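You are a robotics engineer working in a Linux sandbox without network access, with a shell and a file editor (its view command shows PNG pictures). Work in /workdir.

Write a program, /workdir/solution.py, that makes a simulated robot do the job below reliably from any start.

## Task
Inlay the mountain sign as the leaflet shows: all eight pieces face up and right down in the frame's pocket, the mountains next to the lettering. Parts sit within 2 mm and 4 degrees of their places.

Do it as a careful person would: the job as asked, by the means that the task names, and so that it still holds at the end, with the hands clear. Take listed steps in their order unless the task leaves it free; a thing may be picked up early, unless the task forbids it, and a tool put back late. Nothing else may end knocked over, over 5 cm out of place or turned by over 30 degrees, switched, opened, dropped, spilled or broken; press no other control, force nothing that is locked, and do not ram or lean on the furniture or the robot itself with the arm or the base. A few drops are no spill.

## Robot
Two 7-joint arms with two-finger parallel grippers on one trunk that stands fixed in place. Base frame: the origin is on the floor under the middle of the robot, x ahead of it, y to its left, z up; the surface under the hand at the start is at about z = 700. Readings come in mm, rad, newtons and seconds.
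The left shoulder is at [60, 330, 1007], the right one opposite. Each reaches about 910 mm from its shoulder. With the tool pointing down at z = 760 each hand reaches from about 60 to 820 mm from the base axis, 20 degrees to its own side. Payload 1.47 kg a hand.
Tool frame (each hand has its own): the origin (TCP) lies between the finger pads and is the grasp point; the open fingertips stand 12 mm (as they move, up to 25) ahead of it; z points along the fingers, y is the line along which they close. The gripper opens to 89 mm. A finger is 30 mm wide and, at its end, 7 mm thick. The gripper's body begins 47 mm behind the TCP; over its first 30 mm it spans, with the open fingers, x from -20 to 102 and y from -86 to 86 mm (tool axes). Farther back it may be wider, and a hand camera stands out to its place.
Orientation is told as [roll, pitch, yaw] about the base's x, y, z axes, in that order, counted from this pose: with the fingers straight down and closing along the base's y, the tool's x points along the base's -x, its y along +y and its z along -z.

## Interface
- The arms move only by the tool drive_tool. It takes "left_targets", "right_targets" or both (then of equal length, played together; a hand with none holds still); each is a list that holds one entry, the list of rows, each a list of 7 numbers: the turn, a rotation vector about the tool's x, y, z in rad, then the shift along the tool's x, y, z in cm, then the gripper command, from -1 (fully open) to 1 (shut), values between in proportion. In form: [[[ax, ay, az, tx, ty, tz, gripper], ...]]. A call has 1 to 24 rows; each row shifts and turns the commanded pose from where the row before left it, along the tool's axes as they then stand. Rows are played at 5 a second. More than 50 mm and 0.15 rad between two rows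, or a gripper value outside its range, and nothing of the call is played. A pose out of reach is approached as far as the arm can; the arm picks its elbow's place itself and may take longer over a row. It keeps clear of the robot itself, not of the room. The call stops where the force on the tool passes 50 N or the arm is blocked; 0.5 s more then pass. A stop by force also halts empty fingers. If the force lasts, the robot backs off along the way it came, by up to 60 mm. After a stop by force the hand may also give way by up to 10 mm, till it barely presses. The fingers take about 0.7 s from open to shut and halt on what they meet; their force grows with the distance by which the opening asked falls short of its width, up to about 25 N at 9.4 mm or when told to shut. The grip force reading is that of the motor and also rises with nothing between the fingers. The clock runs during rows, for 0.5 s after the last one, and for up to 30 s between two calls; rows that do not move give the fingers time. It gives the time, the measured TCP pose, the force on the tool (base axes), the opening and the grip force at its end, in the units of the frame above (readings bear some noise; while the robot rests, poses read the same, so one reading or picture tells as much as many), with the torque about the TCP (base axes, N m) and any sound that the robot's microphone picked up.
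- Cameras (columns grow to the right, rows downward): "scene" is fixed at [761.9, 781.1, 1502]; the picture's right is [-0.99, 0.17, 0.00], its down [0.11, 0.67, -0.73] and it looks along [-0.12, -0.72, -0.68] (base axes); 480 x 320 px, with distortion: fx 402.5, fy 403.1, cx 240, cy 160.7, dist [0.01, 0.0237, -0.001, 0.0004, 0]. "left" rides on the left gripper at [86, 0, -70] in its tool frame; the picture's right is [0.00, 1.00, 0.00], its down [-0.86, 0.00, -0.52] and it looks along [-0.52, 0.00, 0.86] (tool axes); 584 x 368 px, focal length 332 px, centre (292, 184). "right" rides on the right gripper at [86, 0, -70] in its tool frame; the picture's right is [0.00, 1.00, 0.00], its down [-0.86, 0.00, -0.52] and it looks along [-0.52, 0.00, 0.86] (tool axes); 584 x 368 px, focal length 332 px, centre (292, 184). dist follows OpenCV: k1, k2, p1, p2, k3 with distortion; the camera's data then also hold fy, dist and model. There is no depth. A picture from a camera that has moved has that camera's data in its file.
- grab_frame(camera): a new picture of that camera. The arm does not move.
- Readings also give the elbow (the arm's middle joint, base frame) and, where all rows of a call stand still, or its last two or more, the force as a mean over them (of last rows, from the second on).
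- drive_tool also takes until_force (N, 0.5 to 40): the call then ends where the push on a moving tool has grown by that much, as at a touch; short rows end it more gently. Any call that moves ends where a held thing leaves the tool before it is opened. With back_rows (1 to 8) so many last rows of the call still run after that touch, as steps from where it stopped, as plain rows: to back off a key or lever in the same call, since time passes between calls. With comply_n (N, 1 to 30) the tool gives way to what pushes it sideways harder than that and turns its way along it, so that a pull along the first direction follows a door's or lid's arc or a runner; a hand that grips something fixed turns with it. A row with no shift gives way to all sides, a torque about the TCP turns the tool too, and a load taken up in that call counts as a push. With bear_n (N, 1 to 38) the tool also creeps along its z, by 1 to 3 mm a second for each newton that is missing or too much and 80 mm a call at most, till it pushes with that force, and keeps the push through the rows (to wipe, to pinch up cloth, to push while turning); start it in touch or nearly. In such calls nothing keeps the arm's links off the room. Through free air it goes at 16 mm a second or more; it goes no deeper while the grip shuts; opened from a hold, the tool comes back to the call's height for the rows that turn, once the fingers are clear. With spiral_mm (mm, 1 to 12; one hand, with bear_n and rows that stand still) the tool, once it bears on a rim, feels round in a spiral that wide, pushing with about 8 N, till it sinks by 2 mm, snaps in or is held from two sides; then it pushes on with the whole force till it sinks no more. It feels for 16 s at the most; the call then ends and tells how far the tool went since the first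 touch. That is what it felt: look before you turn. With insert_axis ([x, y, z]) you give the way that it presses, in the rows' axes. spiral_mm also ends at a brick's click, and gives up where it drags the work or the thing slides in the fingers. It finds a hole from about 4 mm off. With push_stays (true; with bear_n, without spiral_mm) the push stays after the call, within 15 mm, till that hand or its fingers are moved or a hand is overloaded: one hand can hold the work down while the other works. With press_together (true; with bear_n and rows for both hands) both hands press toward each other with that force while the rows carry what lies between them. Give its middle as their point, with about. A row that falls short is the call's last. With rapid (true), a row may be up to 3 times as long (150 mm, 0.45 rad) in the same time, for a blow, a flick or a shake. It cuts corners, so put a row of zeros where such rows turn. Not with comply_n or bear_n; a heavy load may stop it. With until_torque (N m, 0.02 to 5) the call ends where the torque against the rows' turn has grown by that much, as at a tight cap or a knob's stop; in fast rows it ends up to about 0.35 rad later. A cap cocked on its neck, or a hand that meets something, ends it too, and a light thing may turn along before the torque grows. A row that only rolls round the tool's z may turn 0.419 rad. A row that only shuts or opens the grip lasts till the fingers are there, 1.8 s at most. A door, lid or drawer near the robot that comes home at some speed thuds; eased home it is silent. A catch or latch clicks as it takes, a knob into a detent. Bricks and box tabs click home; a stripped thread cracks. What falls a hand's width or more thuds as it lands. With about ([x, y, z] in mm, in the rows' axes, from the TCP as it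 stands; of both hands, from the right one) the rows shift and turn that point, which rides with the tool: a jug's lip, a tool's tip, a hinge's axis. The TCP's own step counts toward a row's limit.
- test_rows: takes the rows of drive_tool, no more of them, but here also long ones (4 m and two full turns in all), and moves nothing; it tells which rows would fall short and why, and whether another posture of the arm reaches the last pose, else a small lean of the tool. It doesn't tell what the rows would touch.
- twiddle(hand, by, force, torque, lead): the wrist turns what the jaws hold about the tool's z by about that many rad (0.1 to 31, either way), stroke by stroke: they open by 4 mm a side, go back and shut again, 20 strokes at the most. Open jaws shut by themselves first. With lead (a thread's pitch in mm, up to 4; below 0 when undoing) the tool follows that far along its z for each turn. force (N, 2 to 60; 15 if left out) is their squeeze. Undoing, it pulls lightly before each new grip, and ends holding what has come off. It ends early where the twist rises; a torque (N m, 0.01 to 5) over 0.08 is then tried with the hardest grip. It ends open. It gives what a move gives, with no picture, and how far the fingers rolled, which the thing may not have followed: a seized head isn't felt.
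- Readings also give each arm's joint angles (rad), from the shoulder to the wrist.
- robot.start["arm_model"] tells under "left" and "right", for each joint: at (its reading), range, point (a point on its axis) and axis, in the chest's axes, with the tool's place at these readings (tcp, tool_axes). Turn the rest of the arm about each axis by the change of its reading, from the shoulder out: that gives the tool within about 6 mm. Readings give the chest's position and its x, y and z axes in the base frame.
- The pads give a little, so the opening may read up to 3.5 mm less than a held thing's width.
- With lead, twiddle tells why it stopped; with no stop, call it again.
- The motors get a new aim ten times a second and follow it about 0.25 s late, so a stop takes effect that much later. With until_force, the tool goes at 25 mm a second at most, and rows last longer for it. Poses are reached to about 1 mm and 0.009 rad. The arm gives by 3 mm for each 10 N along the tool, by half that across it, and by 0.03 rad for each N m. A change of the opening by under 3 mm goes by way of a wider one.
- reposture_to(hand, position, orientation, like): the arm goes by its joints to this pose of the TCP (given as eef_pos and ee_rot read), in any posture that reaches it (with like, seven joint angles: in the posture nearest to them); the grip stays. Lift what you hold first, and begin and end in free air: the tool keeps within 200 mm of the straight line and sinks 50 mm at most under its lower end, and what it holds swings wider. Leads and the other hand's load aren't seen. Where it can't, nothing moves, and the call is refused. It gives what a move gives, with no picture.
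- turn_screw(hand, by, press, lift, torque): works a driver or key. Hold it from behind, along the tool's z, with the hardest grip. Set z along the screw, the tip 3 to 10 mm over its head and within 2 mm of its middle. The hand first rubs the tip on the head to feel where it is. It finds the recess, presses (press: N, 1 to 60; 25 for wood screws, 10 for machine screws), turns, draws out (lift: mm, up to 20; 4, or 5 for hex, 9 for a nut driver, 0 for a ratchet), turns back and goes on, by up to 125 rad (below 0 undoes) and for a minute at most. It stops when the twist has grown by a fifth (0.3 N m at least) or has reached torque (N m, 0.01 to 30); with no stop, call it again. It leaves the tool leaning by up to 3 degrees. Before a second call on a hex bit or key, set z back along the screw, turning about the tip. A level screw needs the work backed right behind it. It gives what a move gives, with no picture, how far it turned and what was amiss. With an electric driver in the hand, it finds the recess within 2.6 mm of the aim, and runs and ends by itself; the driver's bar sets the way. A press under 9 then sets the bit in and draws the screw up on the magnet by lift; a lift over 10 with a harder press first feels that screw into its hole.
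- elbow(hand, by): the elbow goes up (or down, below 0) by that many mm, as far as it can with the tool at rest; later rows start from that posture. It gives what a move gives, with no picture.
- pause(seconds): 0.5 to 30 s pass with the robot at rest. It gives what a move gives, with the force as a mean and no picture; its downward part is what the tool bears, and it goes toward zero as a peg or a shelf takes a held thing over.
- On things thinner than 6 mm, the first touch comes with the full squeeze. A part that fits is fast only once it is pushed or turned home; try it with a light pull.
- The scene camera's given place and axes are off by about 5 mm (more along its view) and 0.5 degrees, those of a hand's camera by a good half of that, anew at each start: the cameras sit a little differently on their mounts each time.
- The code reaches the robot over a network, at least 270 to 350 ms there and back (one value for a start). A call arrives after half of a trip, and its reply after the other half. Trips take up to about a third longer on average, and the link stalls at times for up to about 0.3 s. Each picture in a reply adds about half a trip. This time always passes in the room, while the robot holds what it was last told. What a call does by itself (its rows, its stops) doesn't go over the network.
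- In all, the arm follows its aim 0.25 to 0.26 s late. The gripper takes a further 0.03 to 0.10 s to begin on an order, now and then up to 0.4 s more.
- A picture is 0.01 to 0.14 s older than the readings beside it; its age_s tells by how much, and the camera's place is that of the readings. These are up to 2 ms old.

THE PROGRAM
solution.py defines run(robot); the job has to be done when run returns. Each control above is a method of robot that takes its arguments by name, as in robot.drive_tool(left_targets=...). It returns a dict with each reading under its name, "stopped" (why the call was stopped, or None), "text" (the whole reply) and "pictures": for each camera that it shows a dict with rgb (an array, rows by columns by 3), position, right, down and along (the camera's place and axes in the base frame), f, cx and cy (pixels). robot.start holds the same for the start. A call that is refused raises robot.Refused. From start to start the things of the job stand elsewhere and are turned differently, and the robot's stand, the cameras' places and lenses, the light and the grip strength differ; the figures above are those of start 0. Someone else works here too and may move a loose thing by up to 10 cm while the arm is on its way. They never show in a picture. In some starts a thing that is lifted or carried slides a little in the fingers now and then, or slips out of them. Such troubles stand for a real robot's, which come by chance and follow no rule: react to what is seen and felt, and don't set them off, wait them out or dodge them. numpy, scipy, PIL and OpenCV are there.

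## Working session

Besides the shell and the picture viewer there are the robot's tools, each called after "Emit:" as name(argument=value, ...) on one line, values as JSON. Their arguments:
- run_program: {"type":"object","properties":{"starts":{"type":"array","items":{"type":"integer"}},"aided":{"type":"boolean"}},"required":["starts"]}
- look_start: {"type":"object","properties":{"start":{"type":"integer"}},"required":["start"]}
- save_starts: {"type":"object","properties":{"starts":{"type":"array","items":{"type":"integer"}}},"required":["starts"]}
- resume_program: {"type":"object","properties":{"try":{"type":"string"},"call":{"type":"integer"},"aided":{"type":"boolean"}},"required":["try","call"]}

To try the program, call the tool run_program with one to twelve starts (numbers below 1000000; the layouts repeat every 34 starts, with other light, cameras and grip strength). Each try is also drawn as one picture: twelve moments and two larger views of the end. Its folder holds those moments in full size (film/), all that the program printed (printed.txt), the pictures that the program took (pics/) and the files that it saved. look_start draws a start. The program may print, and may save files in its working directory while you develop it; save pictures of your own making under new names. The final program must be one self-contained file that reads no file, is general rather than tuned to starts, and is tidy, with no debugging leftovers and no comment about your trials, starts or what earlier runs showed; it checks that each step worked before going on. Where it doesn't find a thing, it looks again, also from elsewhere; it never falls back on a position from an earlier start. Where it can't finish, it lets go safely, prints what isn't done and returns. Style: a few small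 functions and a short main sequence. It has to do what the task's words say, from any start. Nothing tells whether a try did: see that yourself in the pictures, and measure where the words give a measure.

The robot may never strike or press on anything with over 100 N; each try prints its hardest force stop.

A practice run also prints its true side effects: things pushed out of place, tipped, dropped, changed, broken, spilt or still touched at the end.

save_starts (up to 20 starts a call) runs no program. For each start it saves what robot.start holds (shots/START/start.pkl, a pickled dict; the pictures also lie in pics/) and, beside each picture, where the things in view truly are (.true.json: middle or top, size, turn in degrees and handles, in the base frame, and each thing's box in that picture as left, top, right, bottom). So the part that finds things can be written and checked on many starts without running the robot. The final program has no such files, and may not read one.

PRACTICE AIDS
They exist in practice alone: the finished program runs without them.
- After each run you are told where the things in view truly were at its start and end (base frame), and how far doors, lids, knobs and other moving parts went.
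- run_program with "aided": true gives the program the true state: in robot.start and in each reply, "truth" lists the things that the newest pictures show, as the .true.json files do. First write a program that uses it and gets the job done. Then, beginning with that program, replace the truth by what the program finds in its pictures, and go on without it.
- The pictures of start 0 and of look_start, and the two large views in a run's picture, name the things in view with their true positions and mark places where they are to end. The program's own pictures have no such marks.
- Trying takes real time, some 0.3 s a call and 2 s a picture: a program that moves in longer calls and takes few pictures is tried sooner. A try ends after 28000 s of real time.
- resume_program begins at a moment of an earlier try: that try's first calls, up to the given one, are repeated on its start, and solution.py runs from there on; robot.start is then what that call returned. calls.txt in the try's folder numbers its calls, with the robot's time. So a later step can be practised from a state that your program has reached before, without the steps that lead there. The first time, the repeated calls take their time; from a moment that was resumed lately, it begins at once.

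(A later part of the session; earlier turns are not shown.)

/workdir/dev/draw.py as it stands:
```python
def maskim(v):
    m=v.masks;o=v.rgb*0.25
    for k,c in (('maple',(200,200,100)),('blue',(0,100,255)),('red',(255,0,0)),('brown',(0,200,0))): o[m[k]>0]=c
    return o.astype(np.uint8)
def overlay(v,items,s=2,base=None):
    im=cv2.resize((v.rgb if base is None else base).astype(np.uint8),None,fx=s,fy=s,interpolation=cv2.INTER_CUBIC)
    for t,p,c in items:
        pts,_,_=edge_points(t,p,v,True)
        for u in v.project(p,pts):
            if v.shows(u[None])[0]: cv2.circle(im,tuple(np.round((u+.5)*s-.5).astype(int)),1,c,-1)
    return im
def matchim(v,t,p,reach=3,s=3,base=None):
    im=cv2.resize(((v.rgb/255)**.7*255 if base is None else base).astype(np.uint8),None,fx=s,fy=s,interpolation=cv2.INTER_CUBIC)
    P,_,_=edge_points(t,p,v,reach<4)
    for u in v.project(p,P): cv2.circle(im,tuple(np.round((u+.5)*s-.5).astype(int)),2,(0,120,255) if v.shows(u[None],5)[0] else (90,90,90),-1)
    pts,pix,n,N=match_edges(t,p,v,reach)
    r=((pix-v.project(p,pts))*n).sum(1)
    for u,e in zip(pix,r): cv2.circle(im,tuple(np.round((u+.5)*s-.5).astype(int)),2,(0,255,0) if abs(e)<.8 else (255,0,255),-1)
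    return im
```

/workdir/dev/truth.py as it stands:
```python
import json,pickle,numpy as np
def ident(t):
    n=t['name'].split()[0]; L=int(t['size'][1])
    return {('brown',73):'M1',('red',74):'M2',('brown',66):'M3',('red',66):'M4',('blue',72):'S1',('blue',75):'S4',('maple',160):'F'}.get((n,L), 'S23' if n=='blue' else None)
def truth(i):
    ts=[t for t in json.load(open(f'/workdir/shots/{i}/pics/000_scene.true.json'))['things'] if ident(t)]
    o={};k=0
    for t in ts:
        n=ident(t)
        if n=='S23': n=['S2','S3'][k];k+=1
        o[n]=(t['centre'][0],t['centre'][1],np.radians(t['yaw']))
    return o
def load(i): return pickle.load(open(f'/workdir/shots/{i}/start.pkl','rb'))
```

```bash
cd /workdir && cat src/d_plan.py src/e_job.py
```

```text
# ---------------------------------------------------------------- planning

PINCH, DEEP = 4.5, 12.0             # how far below a piece's face the fingertips grip
WIDTH = STRIP - 2 * KERF


class Bench:
    """What is known of the work place, and which arm is at work."""

    def __init__(self, robot):
        self.arms = [Arm(robot, "left"), Arm(robot, "right")]
        self.frame = Frame()
        self.pieces = [Piece(strip, sky) for sky in (False, True) for strip in range(4)]
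        self.others = np.zeros((0, 3))      # points on everything else that stands up
        self.ground = []                    # places where things were seen to lie on the table
        self.active = self.plan = None
        self.surveyed = False
        self.refresh()

    @property
    def inlaid(self):
        return [piece for piece in self.pieces if piece.inlaid]

    @property
    def level(self):
        """The table's height."""
        return TABLE if self.frame.pose is None else self.frame.pose[2, 3]

    def refresh(self, without=None):
        """Gather the points that the hand has to keep clear of, each with a margin."""
        for piece in self.inlaid:
            piece.pose = self.frame.pose @ piece.slot
        things = [t for t in [self.frame, *self.pieces] if t.pose is not None and t is not without]
        known = np.concatenate([np.zeros((0, 3))] + [apply(t.pose, t.skin) for t in things])
        self.points = np.r_[known, self.others]
        self.margins = np.r_[np.zeros(len(known)), np.clip((self.others[:, 2] - TABLE) / 30, 0, 3)]
        self.tree = cKDTree(self.points)

    def clearance(self, arm, pose, gap, load=None, above=0.0):
        """Free distance round the hand, its forearm and its load (points in tool axes)."""
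        boxes = hand_boxes(gap)
        up = pose[2, :3] * [1, 0, 1] - [0, abs(pose[2, 1]), 0]
        lowest = np.minimum(boxes[2:, 0] * up, boxes[2:, 1] * up).sum(1).min() + pose[2, 3]
        _, _, wrist, forearm = arm.posture(pose)
        links = wrist - np.outer([0, 70, 140, 210], forearm)
        free = min(30.0, lowest - TABLE - 5, self.tree.query(links, distance_upper_bound=99)[0].min() - 68)
        if load is not None:
            free = min(free, self.tree.query(apply(pose, load), distance_upper_bound=40)[0].min() - 3)
        local = apply(inverse(pose), self.points)
        local[:, 1] = np.abs(local[:, 1])
        near = ((local > boxes[:, 0].min(0) - 30) & (local < boxes[:, 1].max(0) + 30)).all(axis=1)
        near &= self.points[:, 2] > above
        if near.any():
            free = min(free, (box_distance(boxes, local[near]) - self.margins[near]).min())
        return free


def raised(arm, pose, height):
    """The pose lifted to a height, and drawn toward the shoulder as far as the arm needs."""
    pose = shift(z=max(0, height - pose[2, 3])) @ pose
    inward = unit((arm.shoulder - pose[:3, 3]) * [1, 1, 0])
    for _ in range(40):
        if arm.posture(pose)[0] < FULL_STRETCH:
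            break
        pose = shift(*inward * 8) @ pose
    return pose


def detours(arm, start, end):
    """Lists of stops between two poses: straight, then ever higher and farther drawn back."""
    yield [start, end]
    for height in [*np.arange(max(start[2, 3], end[2, 3]), HIGH, 35), HIGH]:
        for back in ((0, 0), (70, 0), (0, 70), (140, 0), (0, 140), (140, 140)):
            stops = [pose @ shift(z=-by) for pose, by in zip((start, end), back)]
            if max(pose[2, 3] for pose in stops) <= height + 70:
                yield [start, *(raised(arm, pose, height) for pose in stops), end]


def route(bench, arm, start, roll, end, gap, load=None):
    """The lowest clear way between two poses in free air, as a list of poses."""
    wanted = min([18] + [bench.clearance(arm, p, gap, load) for p in (start, end)]) - 2
    best = min(wanted, 2) - 1, None
    for stops in detours(arm, start, end):
        path, angle, free = [], roll, wanted
        for a, b in zip(stops, stops[1:]):
            if np.abs(a - b).max() > 1e-3:
                leg, angle = arm.line(a, angle, b, step=40.0 if load is None else 30.0)
                path += leg
        for pose in path:
            if free > best[0]:
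                free = min(free, bench.clearance(arm, pose, gap, load))
        if free == wanted:
            return path or [end]
        best = max(best, (free, path), key=lambda way: way[0])
    if best[1] is None:
        raise Trouble("no clear way")
    return best[1]


def sidesteps(arm, pose):
    """Three poses a little apart, for seeing in depth."""
    right, down = (pose @ arm.mount)[:3, :2].T
    outward = pose[:3, 3] - arm.shoulder
    return [shift(*65 * step) @ pose
            for step in (np.zeros(3), down * np.sign(down[2]), right * -np.sign(right @ outward))]


def stations(bench, view, count=7):
    """High poses of a hand from which the space round the frame is best seen, taken together."""
    arm, view, middle = view.arm, copy.copy(view), bench.frame.pose[:3, 3]
    space = np.mgrid[-360:361:60, -360:361:60, 0:281:140].reshape(3, -1).T
    space = space[np.hypot(*space[:, :2].T) < 385] + middle
    poses, merits = [], []
    for x, y, azimuth, lean in itertools.product(range(-400, 1, 100), range(-300, 301, 100),
                                                 np.arange(12) * np.pi / 6, (-0.3, 0.1, 0.45, 0.75)):
        steps = sidesteps(arm, shift(middle[0] + x, middle[1] + y, HIGH) @ tool(azimuth, lean))
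        if not all(arm.reaches(pose, EASY_STRETCH - 30) for pose in steps):
            continue
        sight = space - (steps[0] @ arm.mount)[:3, 3]
        distance = np.linalg.norm(sight, axis=1)
        merit = np.minimum(1, 450 / distance) * (distance > 220)
        merit *= np.where(space[:, 2] > middle[2], 1, -1.5 * sight[:, 2] / distance)
        for view.hand in steps:
            merit *= view.shows(view.project(np.eye(4), space), 12)
        poses.append(steps[0])
        merits.append(merit)
    chosen = []
    for _ in range(count):
        covered = np.max([np.zeros(len(space))] + [merits[k] for k in chosen], axis=0)
        chosen.append(np.maximum(merits, covered).sum(1).argmax())
    return sorted((poses[k] for k in chosen), key=lambda pose: arm.posture(pose)[1] * -np.sign(arm.roll))


def viewpoints(bench, arm, target, distance, roll=None, lean=0.0, lowest=TABLE + 60):
    """Hand poses with the camera aimed at a point, those near this roll and lean first."""
    roll, found = arm.roll if roll is None else roll, []
    for azimuth, extra in itertools.product(np.radians(np.arange(0, 360, 15)),
                                            (0, -0.2, 0.2, -0.4, 0.4)):
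        pose = tool(azimuth, lean + extra)
        pose = shift(*target - apply(pose @ arm.mount, np.array([0, 0, distance]))) @ pose
        if arm.reaches(pose, EASY_STRETCH - 15) and pose[2, 3] > lowest:
            found.append((abs(arm.posture(pose)[1] - roll) + 5 * abs(extra), pose))
    return (pose for _, pose in sorted(found, key=lambda f: f[0])
            if bench.clearance(arm, pose, OPEN) > 25)


def touching(bench, arm, point):
    """The handiest clear pose of the hand with the shut fingertips on a point."""
    found = []
    for azimuth, lean in itertools.product(np.arange(16) * np.pi / 8, (0, 0.15, -0.15, 0.3, -0.3)):
        pose = tool(heading(bench.frame.pose) + azimuth, lean)
        tip = np.array([12 * np.sign(lean), 0, fingertip(SHUT)])
        pose = shift(*point - apply(pose, tip) + [0, 0, 3 * np.sin(abs(lean))]) @ pose
        if arm.reaches(pose, EASY_STRETCH + 5) and arm.reaches(shift(z=40) @ pose, FULL_STRETCH):
            found.append((abs(arm.posture(pose)[1] - arm.roll) + 4 * abs(lean), pose))
    for _, pose in sorted(found, key=lambda f: f[0]):
        if bench.clearance(arm, pose, SHUT, above=point[2] + 3) > 2:
            return pose
    raise Trouble("no room for the fingertips")


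def pad_points(width, azimuth, lean, depth):
    """Tool pose that puts the pads' lowest corner so deep under z = 0, and the pad under z = 0."""
    pad = np.mgrid[-15:15.1:1.0, 0:1, -30:0.1:0.5].reshape(3, -1).T + [0, 0, fingertip(width)]
    pose = tool(azimuth, lean)
    pad = apply(pose, pad)
    rise = -depth - pad[:, 2].min()
    return shift(z=rise) @ pose, pad[pad[:, 2] + rise < 0]


def pinch(piece, azimuth, lean):
    """Tool pose in a piece's axes for a grip on the top of its two parallel sides.

    The fingers then fit over the neighbours: they stay short of the piece's underside by more
    than the pocket is shallower than it, and beside a sky piece they stay behind the peaks.
    """
    pose, pad = pad_points(WIDTH, azimuth, lean, PINCH)
    ys = np.sort(piece.outline[:, 1])
    if piece.sky:
        along = ys[1] + 4 - pad_points(WIDTH, azimuth, lean, DEEP)[1][:, 1].min()
    else:
        along = min(0, ys[2] - 14) - pad[:, 1].mean()
    across = (piece.outline[:, 0].min() + piece.outline[:, 0].max()) / 2
    return shift(across, along, piece.height) @ pose


def holds(piece):
    """Deep grips on sides or corners that face each other: pose in its axes, width and strain."""
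    square = [np.arctan2(*(b - a)[::-1]) % np.pi for a, b, _ in sides(piece.outline)]
    for azimuth in np.unique(np.round(np.r_[square, np.arange(24) * np.pi / 24], 5)):
        along, across = apply(turn(z=-azimuth), at_height(piece.outline, 0)).T[:2]
        width = np.ptp(across)
        one, other = along[across < across.min() + 0.01], along[across > across.max() - 0.01]
        low, high = max(one.min(), other.min()), min(one.max(), other.max())
        if low - high > 0.25 * width or width > OPEN - 9:
            continue
        spot = np.clip(0, low + 8, high - 8) if high - low > 16 else (low + high) / 2
        middle = apply(turn(z=azimuth), np.array([spot, across.min() + width / 2, piece.height]))
        strain = 0.4 * (4 - len(one) - len(other)) + 4 * max(0, low - high) / width
        for flip, lean in itertools.product((0, np.pi), np.radians(np.arange(-45, 46, 5))):
            pose, pad = pad_points(width, azimuth + flip, lean, DEEP + 4 * abs(lean))
            yield shift(*middle - [*pad[:, :2].mean(0), 0]) @ pose, width, strain + 2 * abs(lean)


class Plan:
    """One pick and place: the tool's pose in the piece's axes, and where the piece is to go."""

    def __init__(self, arm, grasp, width, cost, limit, goal=None):
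        self.arm, self.grasp, self.width, self.cost, self.limit = arm, grasp, width, cost, limit
        self.goal = goal                    # a pose on the table, or None for its slot
        self.gap = None


def hover(pose):
    """Where the hand waits before a grasp: back along the fingers, with the piece in view."""
    return pose @ shift(z=-60)


def overhead(arm, pose):
    """Where the hand comes down from to reach this pose over the frame."""
    return raised(arm, pose, pose[2, 3] + 50)


def room_to_grasp(bench, plan, place):
    """The best opening of the fingers for a piece at a place, and the clearance with it."""
    pose, best = place @ plan.grasp, (-np.inf, None)
    if not (plan.arm.reaches(pose, plan.limit) and plan.arm.reaches(hover(pose), plan.limit)):
        return best
    for spare in (9.0, 6.0, 3.5):
        gap = min(OPEN, plan.width + 2 * spare)
        free = (gap - plan.width) / 2 - 1
        for back in (0, 30, 60):
            if free > max(best[0], 0):
                free = min(free, bench.clearance(plan.arm, pose @ shift(z=-back), gap))
        best = max(best, (free, gap))
        if not -7 < free < 5:
            break
    return best


def slot_plans(bench, piece):
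    """Pinches with which an arm can put a piece into its slot, the most comfortable first."""
    plans = []
    for arm, azimuth, lean in itertools.product(bench.arms, (np.pi / 2, -np.pi / 2),
                                                np.radians(np.arange(-20, 21, 4))):
        grasp = pinch(piece, azimuth, lean)
        pose = bench.frame.pose @ piece.slot @ grasp
        if not (arm.reaches(pose, EASY_STRETCH + 5) and arm.reaches(shift(z=50) @ pose, FULL_STRETCH)):
            continue
        free = bench.clearance(arm, pose, WIDTH + 10, above=TABLE + 42)
        if free > 4:
            cost = (12 * lean ** 2 + 2 * abs(lean) + max(0, arm.posture(pose)[0] - 600) / 50
                    + max(0, 20 - free) / 10 + 0.4 * (arm is not bench.active)
                    + 0.3 * (not arm.calibrated))
            plans.append(Plan(arm, grasp, WIDTH, cost, EASY_STRETCH + 5))
    return sorted(plans, key=lambda p: p.cost)


def direct_plans(bench, piece):
    """Ways to take a piece from where it lies straight into its slot."""
    plans, possible = [], slot_plans(bench, piece)
    for plan in possible:
        if plan.cost > possible[0].cost + 1.5:
            break
        free, plan.gap = room_to_grasp(bench, plan, piece.pose)
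        if free >= 2:
            rolls = [plan.arm.posture(place @ plan.grasp)[1]
                     for place in (piece.pose, bench.frame.pose @ piece.slot)]
            extra = max(0, 5 - free) / 5 + 0.1 * abs(rolls[0] - rolls[1])
            plans.append((plan.cost + extra, plan))
    return [plan for _, plan in sorted(plans, key=lambda p: p[0])]


def free_spots(bench):
    """Points of the table among the places where things have lain, the roomiest first."""
    hull = cv2.convexHull(np.array(bench.ground, np.float32))
    (x0, y0), (x1, y1) = hull.min(0)[0], hull.max(0)[0]
    spots = np.array([p for p in itertools.product(np.arange(x0, x1, 12.0), np.arange(y0, y1, 12.0))
                      if cv2.pointPolygonTest(hull, tuple(map(float, p)), True) > -5])
    room = cKDTree(bench.points[:, :2]).query(spots)[0]
    chosen = []
    for spot in spots[np.argsort(-room)][:(room > 30).sum()]:
        if all(np.linalg.norm(spot - other) > 30 for other in chosen):
            chosen.append(spot)
    return chosen[:12]


def resting_place(bench, piece, plan):
    """Where a piece held by this plan can be laid so that it can be inlaid from there."""
    onward, best = slot_plans(bench, piece)[:8], (np.inf, None)
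    flat = cKDTree(bench.points[:, :2])
    for spot, extra in itertools.product(free_spots(bench), (0, -0.5, 0.5, -1, 1, -2, 2, np.pi)):
        place = shift(*spot, bench.level) @ turn(z=heading(bench.frame.pose) + extra)
        margin = flat.query(apply(place, piece.skin)[:, :2])[0].min()
        cost = 0.3 * abs(extra) + max(0, 25 - margin) / 15
        if margin < 8 or cost >= best[0] or room_to_grasp(bench, plan, place)[0] < 4:
            continue
        then = next((p for p in onward if room_to_grasp(bench, p, place)[0] >= 4), None)
        cost += then.cost - onward[0].cost if then else 5
        best = min(best, (cost, place), key=lambda b: b[0])
    return best[1]


def fetch_plans(bench, piece):
    """Ways to bring a piece from an awkward place to a better one on the table."""
    plans = []
    for arm, (grasp, width, strain) in itertools.product(bench.arms, list(holds(piece))):
        plan = Plan(arm, grasp, width, strain, FULL_STRETCH)
        free, plan.gap = room_to_grasp(bench, plan, piece.pose)
        if free > 0:
            plan.cost += (max(0, 6 - free) / 2 + 0.3 * (arm is not bench.active)
                          + max(0, arm.posture(piece.pose @ grasp)[0] - 615) / 30)
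            plans.append(plan)
    for plan in sorted(plans, key=lambda p: p.cost)[:15]:
        plan.goal = resting_place(bench, piece, plan)
        if plan.goal is not None:
            yield plan


# ---------------------------------------------------------------- looking round

def way_to(bench, arm, pose):
    if arm.load is None:
        return route(bench, arm, arm.pose, arm.roll, pose, arm.gap)
    load = apply(inverse(arm.load.grasp), arm.load.shell)
    return route(bench, arm, arm.pose, arm.roll, pose, arm.read("finger_gap"), load)


def travel(bench, arm, pose):
    arm.follow(way_to(bench, arm, pose))


def try_travel(bench, arm, pose):
    """Go to a pose if there is a way and the robot says that it gets through."""
    try:
        path = way_to(bench, arm, pose)
    except Trouble:
        return False
    if not arm.can_follow([path]):
        return False
    arm.follow(path)
    return True


def rise(bench, arm):
    if arm.pose[2, 3] < HIGH - 10:
        travel(bench, arm, raised(arm, arm.pose, HIGH))


def park(bench, arm):
    """Take a hand up and back to its shoulder, out of the other's way."""
    place = shift(arm.shoulder[0] + 250, arm.shoulder[1] * 1.05, HIGH + 10)
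    if apart(arm.pose, place)[0] > 30:
        poses = [place @ tool(azimuth) for azimuth in np.radians(np.arange(0, 360, 10))]
        pose = min(filter(arm.reaches, poses), key=lambda p: abs(arm.posture(p)[1] - arm.roll))
        if not bench.surveyed:
            rise(bench, arm)
        travel(bench, arm, pose)


def use(bench, arm):
    if bench.active is not arm:
        park(bench, next(other for other in bench.arms if other is not arm))
        bench.active = arm
    if not bench.surveyed:
        rise(bench, arm)


def look_at(bench, arm, target, distance, **wishes):
    """Take a picture of a point from the first viewpoint that the arm gets to."""
    for pose in itertools.islice(viewpoints(bench, arm, target, distance, **wishes), 0, 30, 2):
        if try_travel(bench, arm, pose):
            return arm.look()
    raise Trouble("no viewpoint")


def nearest_arm(bench, point):
    return min(bench.arms, key=lambda arm: np.linalg.norm(point - arm.shoulder))


def find_frame(bench, views):
    """Look for the frame in these views, then from high over the rest of the table."""
    sweep = iter([(550, 150), (550, -150), (550, 400), (700, 0), (400, 0), (550, -400)])
    spread = FLAT if bench.surveyed else LEVEL
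    while True:
        found = [s for view in views for s in sightings(bench.frame, [view], bench.level, spread)]
        score, pose = max(found, key=lambda s: s[0], default=(0, None))
        log("frame", [round(s[0], 2) for s in found], pose)
        if score > 0.65:
            bench.frame.pose = pose
            return bench.refresh()
        spot = next(sweep, None)
        if spot is None:
            raise Trouble("the frame is not in sight")
        target = np.array([*spot, TABLE])
        use(bench, nearest_arm(bench, target))
        views = [look_at(bench, bench.active, target, 480, lowest=HIGH - 10)]


def circle(bench, arm, target, distance):
    """Three near pictures of a point from different sides."""
    arm.gap, side = SHUT, np.sign(arm.roll)
    return [look_at(bench, arm, target, distance * share, roll=side * roll, lean=lean)
            for roll, lean, share in ((0.9, -0.2, 1.0), (1.8, 0.15, 1.0), (2.5, -0.3, 1.1))]


def touch(bench, arm, point, above):
    """Feel down onto a point with the shut fingertips. Returns how much higher they stop."""
    pose = touching(bench, arm, point)
    arm.gap = SHUT
    travel(bench, arm, shift(z=above) @ pose)
    arm.feel(shift(z=-9) @ pose, TOUCH, step=2.0)
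    log("touched", arm.pose[2, 3] - pose[2, 3], arm.read("wrist_force"), arm.reading["stopped"])
    return arm.pose[2, 3] - pose[2, 3]


def calibrate(bench, arm, views=()):
    """Find how the camera sits on the hand, from near views of the frame and a touch on it."""
    frame, reaches = bench.frame, (16, 8, 4, 3, 2, 2)
    near = circle(bench, arm, apply(frame.pose, np.array([0, 0, RIM])), 240)
    views = [view.behind(bench.inlaid) for view in [*views, *near]]
    pose, support = fit(frame, frame.pose, views, FLAT if bench.surveyed else LEVEL, reaches, mount=True)
    log("mount", support, pose)
    if support < 0.6:
        arm.mount = arm.given_mount
        raise Trouble("the frame does not look the same from all sides")
    frame.pose = pose
    bench.refresh()
    if not bench.surveyed:
        height = touch(bench, arm, apply(pose, np.array([0, -64, RIM])), 20)
        arm.move(overhead(arm, arm.pose))
        if abs(height) > 5:
            raise Trouble("the frame does not feel as high as it looks")
        frame.pose, support = fit(frame, shift(z=height) @ pose, views, FLAT, reaches, mount=True)
    log("calibrated", arm.side, support, inverse(arm.given_mount) @ arm.mount, frame.pose)
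    arm.calibrated = True
    return near


def ready(bench, arm):
    use(bench, arm)
    if not arm.calibrated:
        calibrate(bench, arm)


def find_pieces(bench, views):
    """Give each loose piece that lies flat in view the best sighting that fits no other better."""
    loose = [piece for piece in bench.pieces if not piece.inlaid]
    found = [(score, piece, pose) for piece in loose
             for score, pose in sightings(piece, views, bench.level, FLAT)]
    seen = []
    for score, piece, pose in sorted(found, key=lambda f: -f[0]):
        taken = any(apart(pose, other.pose)[0] < 25 for other in seen + bench.inlaid)
        if score > 0.72 and piece not in seen and not taken:
            log("found", piece.name, score, pose)
            piece.pose = pose
            seen.append(piece)
    own = [apply(t.pose, t.skin) for t in [bench.frame, *seen]]
    bench.others = bench.others[cKDTree(np.concatenate(own)).query(bench.others)[0] > 15]
    bench.ground += [t.pose[:2, 3] for t in [bench.frame, *seen]]
    bench.refresh()
    return seen


def note_obstacles(bench, scans, clouds):
    """Keep the stereo points that stand over the table, in company, and apart from the frame."""
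    points = np.concatenate([apply(scan[0].camera, cloud) for scan, cloud in zip(scans, clouds)])
    points = points[points[:, 2] > bench.level + 10]
    points = points[np.unique(np.round(points / 4), axis=0, return_index=True)[1]]
    points = points[cKDTree(points).query_ball_point(points, 20, return_length=True) >= 12]
    bench.others = points[cKDTree(apply(bench.frame.pose, bench.frame.skin)).query(points)[0] > 15]
    bench.refresh()


def survey(bench):
    """Find the frame, the pieces and whatever else stands near them."""
    find_frame(bench, [arm.look() for arm in bench.arms])
    arm = nearest_arm(bench, bench.frame.pose[:3, 3])
    arm.gap = OPEN
    use(bench, arm)
    scans = [[arm.look() for step in sidesteps(arm, pose) if try_travel(bench, arm, step)]
             for pose in stations(bench, arm.look())]
    scans = [scan for scan in scans if len(scan) == 3]
    if len(scans) < 4:
        raise Trouble("too few viewpoints")
    views = [scan[0] for scan in scans]
    arm.white = table_white(np.concatenate([view.rgb for view in views]))
    clouds = [stereo(scan[0], scan[1:]) for scan in scans]
    find_frame(bench, views)
    note_obstacles(bench, scans, clouds)
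    near = calibrate(bench, arm, views)
    note_obstacles(bench, scans, clouds)
    find_pieces(bench, views + near)
    bench.surveyed = True


def seek(bench, piece):
    """Find the frame again, then a piece: where it was last, and else all round the frame."""
    bench.refresh()
    find_frame(bench, [look_at(bench, bench.active, bench.frame.pose[:3, 3], 380)])
    spots = [apply(bench.frame.pose, 210 * np.array([np.cos(angle), np.sin(angle), 0]))
             for angle in np.arange(6) * np.pi / 3 - np.pi / 2]
    spots.insert(0, (bench.frame.pose @ piece.slot)[:3, 3])
    for spot in spots if piece.pose is None else [piece.pose[:3, 3], *spots]:
        target = np.r_[spot[:2], bench.level + RIM]
        arm = next((arm for arm in (bench.active, *bench.arms)
                    if list(viewpoints(bench, arm, target, 300))), None)
        if arm is None:
            continue
        ready(bench, arm)
        views = circle(bench, arm, target, 280)
        if piece in find_pieces(bench, views):
            return
        others = [t for t in [bench.frame, *bench.pieces] if t is not piece and t.pose is not None]
        pose, support = locate(piece, views, others, spot[:2], bench.level)
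        log("located", piece.name, support, pose, None if pose is None else inverse(bench.frame.pose @ piece.slot) @ pose)
        if support > 0.7:
            piece.pose = pose
            return bench.refresh()
    raise Trouble(f"the {piece.name} is not in sight")
```

```bash
cd /workdir && cat src/f_work.py dev/logpatch.py dev/off.py
```

```text
# ---------------------------------------------------------------- handling the pieces

# Offsets from each piece's slot along the frame's x and y: where it comes down beside its
# neighbours, where it enters the pocket after easing them aside, and where it is let go.
WAYS_IN = {False: [((1.5, 1.5), (1.5, 1.5), (-0.5, -0.6)),
                   ((2.5, 1.5), (-0.5, 1.5), (-0.5, -0.6)),
                   ((2.5, 1.5), (-0.7, 1.5), (-0.7, -0.6)),
                   ((3.0, 1.5), (-0.7, 1.5), (-0.2, -0.6))],
           True: [((-3.0, 1.5), (0.9, -0.7), (0.0, 0.0)),
                  ((2.5, 4.5), (0.3, -1.1), (0.0, 0.0)),
                  ((2.5, 4.5), (0.0, -1.1), (0.0, 0.0)),
                  ((3.5, 1.5), (-0.6, -0.6), (0.0, 0.0))]}
HELD = np.array([1, 1, 0.25, 0.01, 0.003, 0.003])       # spreads of a piece that sits fast


def track(thing, pose, view, spread, least=0.6):
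    """The pose of a thing that is where it is expected, or nearly so."""
    fits = [fit(thing, pose, [view], spread, (4, 3, 2))]
    if fits[0][1] < 0.8:
        fits.append(fit(thing, pose, [view], FREE if spread is HELD else spread, (24, 12, 6, 4, 3, 2)))
    found, support = max(fits, key=lambda f: f[1] + 0.08 * (f is fits[0]))
    log("  track", thing.name, [f[1] for f in fits], inverse(pose) @ found)
    if support < least:
        raise Trouble(f"the {thing.name} is not where it was")
    return found


def feasible(bench, piece, plan):
    """Whether there is a way through all poses of a plan, and the robot says that it gets through."""
    arm, take = plan.arm, piece.pose @ plan.grasp
    leave = (bench.frame.pose @ piece.slot if plan.goal is None else plan.goal) @ plan.grasp
    arrive = overhead(arm, leave) if plan.goal is None else hover(leave)
    try:
        come = route(bench, arm, arm.pose, arm.roll, hover(take), plan.gap)
        carry = route(bench, arm, hover(take), arm.posture(take)[1], arrive, plan.width,
                      apply(inverse(plan.grasp), piece.shell))
    except Trouble:
        return False
    return arm.can_follow([come, [take], [hover(take), *carry], [leave]])


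def choose_plan(bench, piece):
    bench.refresh(without=piece)
    for plan in itertools.chain(direct_plans(bench, piece)[:6], fetch_plans(bench, piece)):
        bench.refresh()
        ready(bench, plan.arm)
        bench.refresh(without=piece)
        log("PLAN", piece.name, plan.arm.side, plan.cost, plan.width, plan.gap, plan.grasp, plan.goal)
        if feasible(bench, piece, plan):
            return plan
    raise Trouble(f"no way to get hold of the {piece.name}")


def watch(arm):
    """See how the piece sits in the fingers. Returns the view."""
    view, piece = arm.look(), arm.load
    piece.pose = track(piece, view.hand @ inverse(piece.grasp), view, HELD, 0.5)
    piece.grasp = inverse(piece.pose) @ view.hand
    return view


def pick(bench, piece, plan):
    arm = plan.arm
    arm.gap = plan.gap
    travel(bench, arm, hover(piece.pose @ plan.grasp))
    if abs(piece.pose[2, 3] - bench.level) < 2 and slant(piece.pose) < 0.05:
        flat = shift(*piece.pose[:2, 3], bench.level) @ turn(z=heading(piece.pose))
        piece.pose = track(piece, flat, arm.look(), FLAT, 0.6)
    pose = piece.pose @ plan.grasp
    if arm.feel(pose, TOUCH):
        arm.move(hover(pose))
        raise Trouble(f"the fingers met something beside the {piece.name}")
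    arm.settle(pose)
    piece.grasp = inverse(piece.pose) @ arm.pose
    arm.grip(SHUT)
    log("gripped", arm.read("finger_gap"), plan.width, inverse(plan.grasp) @ piece.grasp)
    if not -5 < arm.read("finger_gap") - plan.width < 3:
        arm.grip(plan.gap)
        arm.move(hover(pose))
        raise Trouble(f"the fingers missed the {piece.name}")
    arm.load, piece.pressed = piece, False
    arm.move(hover(shift(z=4) @ pose), step=12)
    watch(arm)


def lay(bench, plan, place):
    """Set the held piece down on the table and let go of it."""
    arm, piece = plan.arm, plan.arm.load
    travel(bench, arm, hover(place @ piece.grasp))
    watch(arm)
    pose = place @ piece.grasp
    if not arm.feel(shift(z=5) @ pose, TOUCH):
        arm.feel(shift(z=-3) @ pose, TOUCH, step=1.0)
    log("laid", inverse(place) @ arm.pose @ inverse(piece.grasp))
    if arm.pose[2, 3] > pose[2, 3] + 6:
        arm.move(hover(pose))
        bench.others = np.r_[bench.others, apply(place, piece.face[::5] * [1, 1, 0.6])]
        raise Trouble(f"something lies where the {piece.name} was to be laid")
    piece.pose = place
    arm.grip(plan.gap)
    arm.move(hover(arm.pose))


def put_aside(bench, plan):
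    """Lay the held piece down wherever there is room."""
    piece = plan.arm.load
    bench.refresh(without=piece)
    place = resting_place(bench, piece, plan)
    if place is None:
        raise Trouble(f"no room to lay the {piece.name} down")
    lay(bench, plan, place)


def insert(bench, arm):
    """Start the held piece into its slot and let go of it there."""
    def hand(offset, height):
        return bench.frame.pose @ shift(*offset, RIM - FLOOR + height) @ piece.slot @ piece.grasp

    def look():
        view = watch(arm).behind([piece, *bench.inlaid])
        bench.frame.pose = track(bench.frame, bench.frame.pose, view, SETTLED)
        bench.refresh(without=piece)

    def where():
        return inverse(hand((0, 0), 0) @ inverse(piece.grasp)) @ arm.pose @ inverse(piece.grasp), arm.lowest - face, arm.read("wrist_force"), bool(arm.reading["stopped"])

    piece = arm.load
    face = bench.level + FLOOR + piece.height       # as far as the fingertips may go down
    beside, aim, rest = WAYS_IN[piece.sky][piece.strip]
    travel(bench, arm, overhead(arm, hand(beside, FLOOR - RIM)))
    for _ in range(4):
        look()
        arm.move(hand(beside, 20))
        arm.settle(hand(beside, 20))
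        if not arm.feel(shift(z=-17) @ arm.pose, TOUCH, step=3.0):
            look()
            arm.feel(hand(aim, 2), 2 * TOUCH, step=1.5)
            arm.settle(hand(aim, 2))
            log("aimed", *where())
            arm.feel(shift(z=face + 0.3 - arm.lowest) @ arm.pose, TOUCH, step=1.0)
        log("entered", *where())
        if arm.lowest < face + 1.7 and arm.pose[2, 3] < hand(aim, -1)[2, 3]:
            step = hand(rest, 0)[:2, 3] - arm.pose[:2, 3]
            arm.feel(shift(*step, max(0, face + 0.8 - arm.lowest)) @ arm.pose, TOUCH, step=1.0)
            log("rested", *where())
            piece.pose = bench.frame.pose @ piece.slot
            arm.grip(WIDTH + 7)
            return arm.move(shift(z=14) @ arm.pose)
        arm.move(shift(z=hand(aim, 22)[2, 3] - arm.pose[2, 3]) @ arm.pose)
    raise Trouble(f"the {piece.name} does not go into its slot")


def press(bench, arm, piece):
    """Push a piece home with the shut fingertips, and feel that it is right down."""
    spot, slot = np.array([0, 4 * piece.sky, piece.height]), bench.frame.pose @ piece.slot
    bench.refresh(without=piece)
    start, home = apply(piece.pose, spot), apply(slot, spot)
    height = touch(bench, arm, start, 16) + start[2] - home[2]
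    if height > 1.5 and apart(piece.pose, slot)[0] > 1:
        slid = shift(*home[:2]) @ turn(z=heading(inverse(piece.pose) @ slot)) @ shift(*-start[:2])
        arm.drive(glide(arm.pose, slid @ arm.pose, step=1.0), rest=3, bear_n=TOUCH)
        height = arm.lowest - home[2]
        log("slid", height, arm.read("wrist_force"))
    piece.pressed, piece.inlaid = True, abs(height) < 1.5
    arm.move(overhead(arm, arm.pose))
    if not piece.inlaid:
        raise Trouble(f"the {piece.name} is not right down")


def advance(bench, piece):
    """Inlay a piece, or first bring it to a place from where that can be done."""
    distance, angle = apart(piece.pose, bench.frame.pose @ piece.slot)
    if distance < (2.2 if piece.pressed else 9) and angle < 0.3:
        return press(bench, bench.active, piece)
    bench.plan = plan = choose_plan(bench, piece)
    pick(bench, piece, plan)
    if plan.goal is None:
        insert(bench, plan.arm)
        press(bench, plan.arm, piece)
    else:
        lay(bench, plan, plan.goal)


def recover(bench, piece):
    """Free the hand and look again."""
    arm = bench.active
    if arm.pose[2, 3] < bench.level + 90:
        arm.feel(raised(arm, arm.pose @ shift(z=-20), arm.pose[2, 3] + 30), 3 * TOUCH)
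    if arm.load:
        put_aside(bench, bench.plan)
    seek(bench, piece)


def persist(robot, step, remedy, tries):
    """Call step until it returns without trouble, with the remedy in between."""
    for attempt in range(tries):
        try:
            if attempt:
                remedy()
            return step()
        except (Trouble, robot.Refused) as trouble:
            print(f"Looking again: {trouble}.")
    raise Trouble("too many tries")


def inlay(bench, piece):
    if piece.pose is None:
        raise Trouble(f"the {piece.name} has not been seen yet")
    for _ in range(4):
        if not piece.inlaid:
            advance(bench, piece)
    if not piece.inlaid:
        raise Trouble(f"the {piece.name} cannot be brought to a handy place")


def run(robot):
    bench = Bench(robot)
    try:
        persist(robot, lambda: survey(bench), lambda: rise(bench, bench.active), 3)
        for piece in bench.pieces:
            persist(robot, lambda: inlay(bench, piece), lambda: recover(bench, piece), 4)
    except Trouble as trouble:
        print(f"Giving up: {trouble}.")
    bench.refresh()
    park(bench, bench.active)
    for piece in bench.pieces:
        if not piece.inlaid:
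            print(f"Not done: the {piece.name} is not inlaid.")
import pickle as _pk
np.set_printoptions(precision=2,suppress=True,linewidth=200)
def _fmt(x):
    if isinstance(x,str): return x[:70]
    if isinstance(x,np.ndarray) and x.shape==(4,4):
        r=rotvec(x)
        if abs(x[2,2])>.5 and x[2,2]>0: return f"<{x[0,3]:.1f} {x[1,3]:.1f} {x[2,3]:.1f} yaw {np.degrees(heading(x)):.1f} tilt {np.degrees(x[2,0]):.1f},{np.degrees(x[2,1]):.1f}>"
        return f"<{x[0,3]:.1f} {x[1,3]:.1f} {x[2,3]:.1f} az {np.degrees(np.arctan2(-x[1,0],-x[0,0])):.1f} z {x[0,2]:.2f},{x[1,2]:.2f}>"
    if isinstance(x,(float,np.floating)): return f"{x:.2f}"
    if isinstance(x,(list,tuple)): return '['+' '.join(map(_fmt,x))+']'
    return str(x)
_S={'n':0,'clock':0,'views':[]}
def log(*a): print(f"[{_S['n']} {_S['clock']:.0f}s]",*map(_fmt,a))
class _Proxy:
    def __init__(s,r): s._r=r; s.start=r.start; s.Refused=r.Refused
    def __getattr__(s,k):
        f=getattr(s._r,k)
        def g(**kw):
            _S['n']+=1; r=f(**kw); _S['clock']=r.get('clock',_S['clock'])
            if k=='test_rows' and 'short' in r['text']: print('  test:',r['text'][:300])
            if r.get('stopped') and 'as much as was asked' not in r['stopped']: print('  STOP',r['stopped'][:200])
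            return r
        return g
_look=Arm.look
def _look2(self):
    pic=self.robot.grab_frame(camera=self.side)["pictures"][self.side]
    _S['views'].append(dict(n=_S['n'],side=self.side,pic={k:v for k,v in pic.items() if k!='rgb'},jpg=cv2.imencode('.png',pic['rgb'])[1],given=self.given_mount,mount=self.mount,white=self.white,gap=self.read("finger_gap")))
    return View(self,pic)
Arm.look=_look2
_follow=Arm.follow
def _follow2(self,poses):
    try: _follow(self,poses)
    finally:
        if len(poses)>6:
            s,r,_,_=self.posture(self.pose)
            log('  at',self.side,self.pose,f'stretch {s:.0f} roll {r:.2f}/{self.roll:.2f}')
Arm.follow=_follow2
_track=track
def track(thing,pose,view,*a,**k):
    r=None
    try:
        r=_track(thing,pose,view,*a,**k); return r
    finally: _S.setdefault('tracks',[]).append((len(_S['views'])-1,thing.name,pose,r))
_run=run
_Bench=Bench
class Bench(_Bench):
    def __init__(s,r): _Bench.__init__(s,r); _S['bench']=s
def run(robot):
    try: _run(_Proxy(robot))
    finally:
        b=_S.get('bench')
        _pk.dump(dict(views=_S['views'],others=b.others,tracks=_S.get('tracks'),poses=[t.pose for t in [b.frame,*b.pieces]],ground=b.ground),open('dbg.pkl','wb'))
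import sys,time,pickle,json,glob; sys.path.insert(0,'/workdir/dev')
from truth import *
exec(''.join(open(f).read() for f in sorted(glob.glob('/workdir/src/[a-f]_*.py'))))
exec(open('/workdir/dev/draw.py').read())
np.set_printoptions(precision=2,suppress=True,linewidth=200)
def log(*a): print(*a)
class R:
    def __init__(s,i): s.start=load(i)
def dbg(run,start=None):
    d=pickle.load(open(glob.glob(f'/workdir/runs/{run}*/dbg.pkl')[0],'rb'))
    i=int(glob.glob(f'/workdir/runs/{run}*')[0].split('start')[-1])
    b=Bench(R(i%34 if i%34<24 else 0))
    V=[]
    for v in d['views']:
        a=b.arms[v['side']=='right']; a.given_mount=v['given']; a.mount=v['mount']; a.white=v['white']
    for v in d['views']:
        a=b.arms[v['side']=='right']
        a.reading=dict(a.reading); a.reading[a.side+'_finger_gap']=v.get('gap',0)
        V.append(View(a,dict(v['pic'],rgb=cv2.imdecode(v['jpg'],1)))); V[-1].n=v['n']
    for t,p in zip([b.frame,*b.pieces],d['poses']): t.pose=p
    b.others=d.get('others',np.zeros((0,3))); b.ground=d['ground']; b.refresh()
    return b,V,d
def montage(ims,cols=2):
    ims=list(ims)
    while len(ims)%cols: ims.append(np.zeros_like(ims[0]))
    return np.vstack([np.hstack(ims[k:k+cols]) for k in range(0,len(ims),cols)])
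def save(name,im): cv2.imwrite('/workdir/dev/'+name,np.ascontiguousarray(im[...,::-1]))
def topmap(b,extra=()):
    s=1.4; im=np.full((1120,1120,3),255,np.uint8)
    def px(p): return (int((400-p[1])*s),int((1100-p[0])*s))
    for g in range(-400,1200,100):
        cv2.line(im,px((g,-500)),px((g,500)),(230,230,230)); cv2.line(im,px((0,g)),px((1200,g)),(230,230,230))
        cv2.putText(im,str(g),px((g,395)),0,.4,(0,0,0)); cv2.putText(im,str(g),px((310,g)),0,.4,(0,0,0))
    P=b.points[np.argsort(b.points[:,2])]
    for p in P:
        c=cv2.applyColorMap(np.uint8([[np.clip(np.sqrt(max(0,p[2]-700)/280)*255,0,255)]]),cv2.COLORMAP_JET)[0,0][::-1]
        cv2.circle(im,px(p),1,tuple(map(int,c)),-1)
    for t in [b.frame,*b.pieces]:
        if t.pose is not None: cv2.polylines(im,[np.array([px(p) for p in apply(t.pose,at_height(t.outline,0))])],True,(0,0,0))
    for poly,c in extra: cv2.polylines(im,[np.array([px(p) for p in poly])],True,c)
    return im
def scatter(P,xr,yr,s=2.5,C=None,polys=()):
    im=np.full((int((yr[1]-yr[0])*s),int((xr[1]-xr[0])*s),3),255,np.uint8)
    px=lambda p:(int((p[0]-xr[0])*s),int((yr[1]-p[1])*s))
    for g in range(-2000,2000,20):
        c=(200,200,200) if g%100==0 else (238,238,238)
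        cv2.line(im,px((g,yr[0])),px((g,yr[1])),c); cv2.line(im,px((xr[0],g)),px((xr[1],g)),c)
        if g%100==0: cv2.putText(im,str(g),px((g,yr[0]+2)),0,.4,(0,0,0)); cv2.putText(im,str(g),px((xr[0],g)),0,.4,(0,0,0))
    for k,p in enumerate(P): cv2.circle(im,px(p),1,(0,0,200) if C is None else tuple(map(int,C[k])),-1)
    for poly,c in polys: cv2.polylines(im,[np.array([px(p) for p in poly])],True,c)
    return im
```

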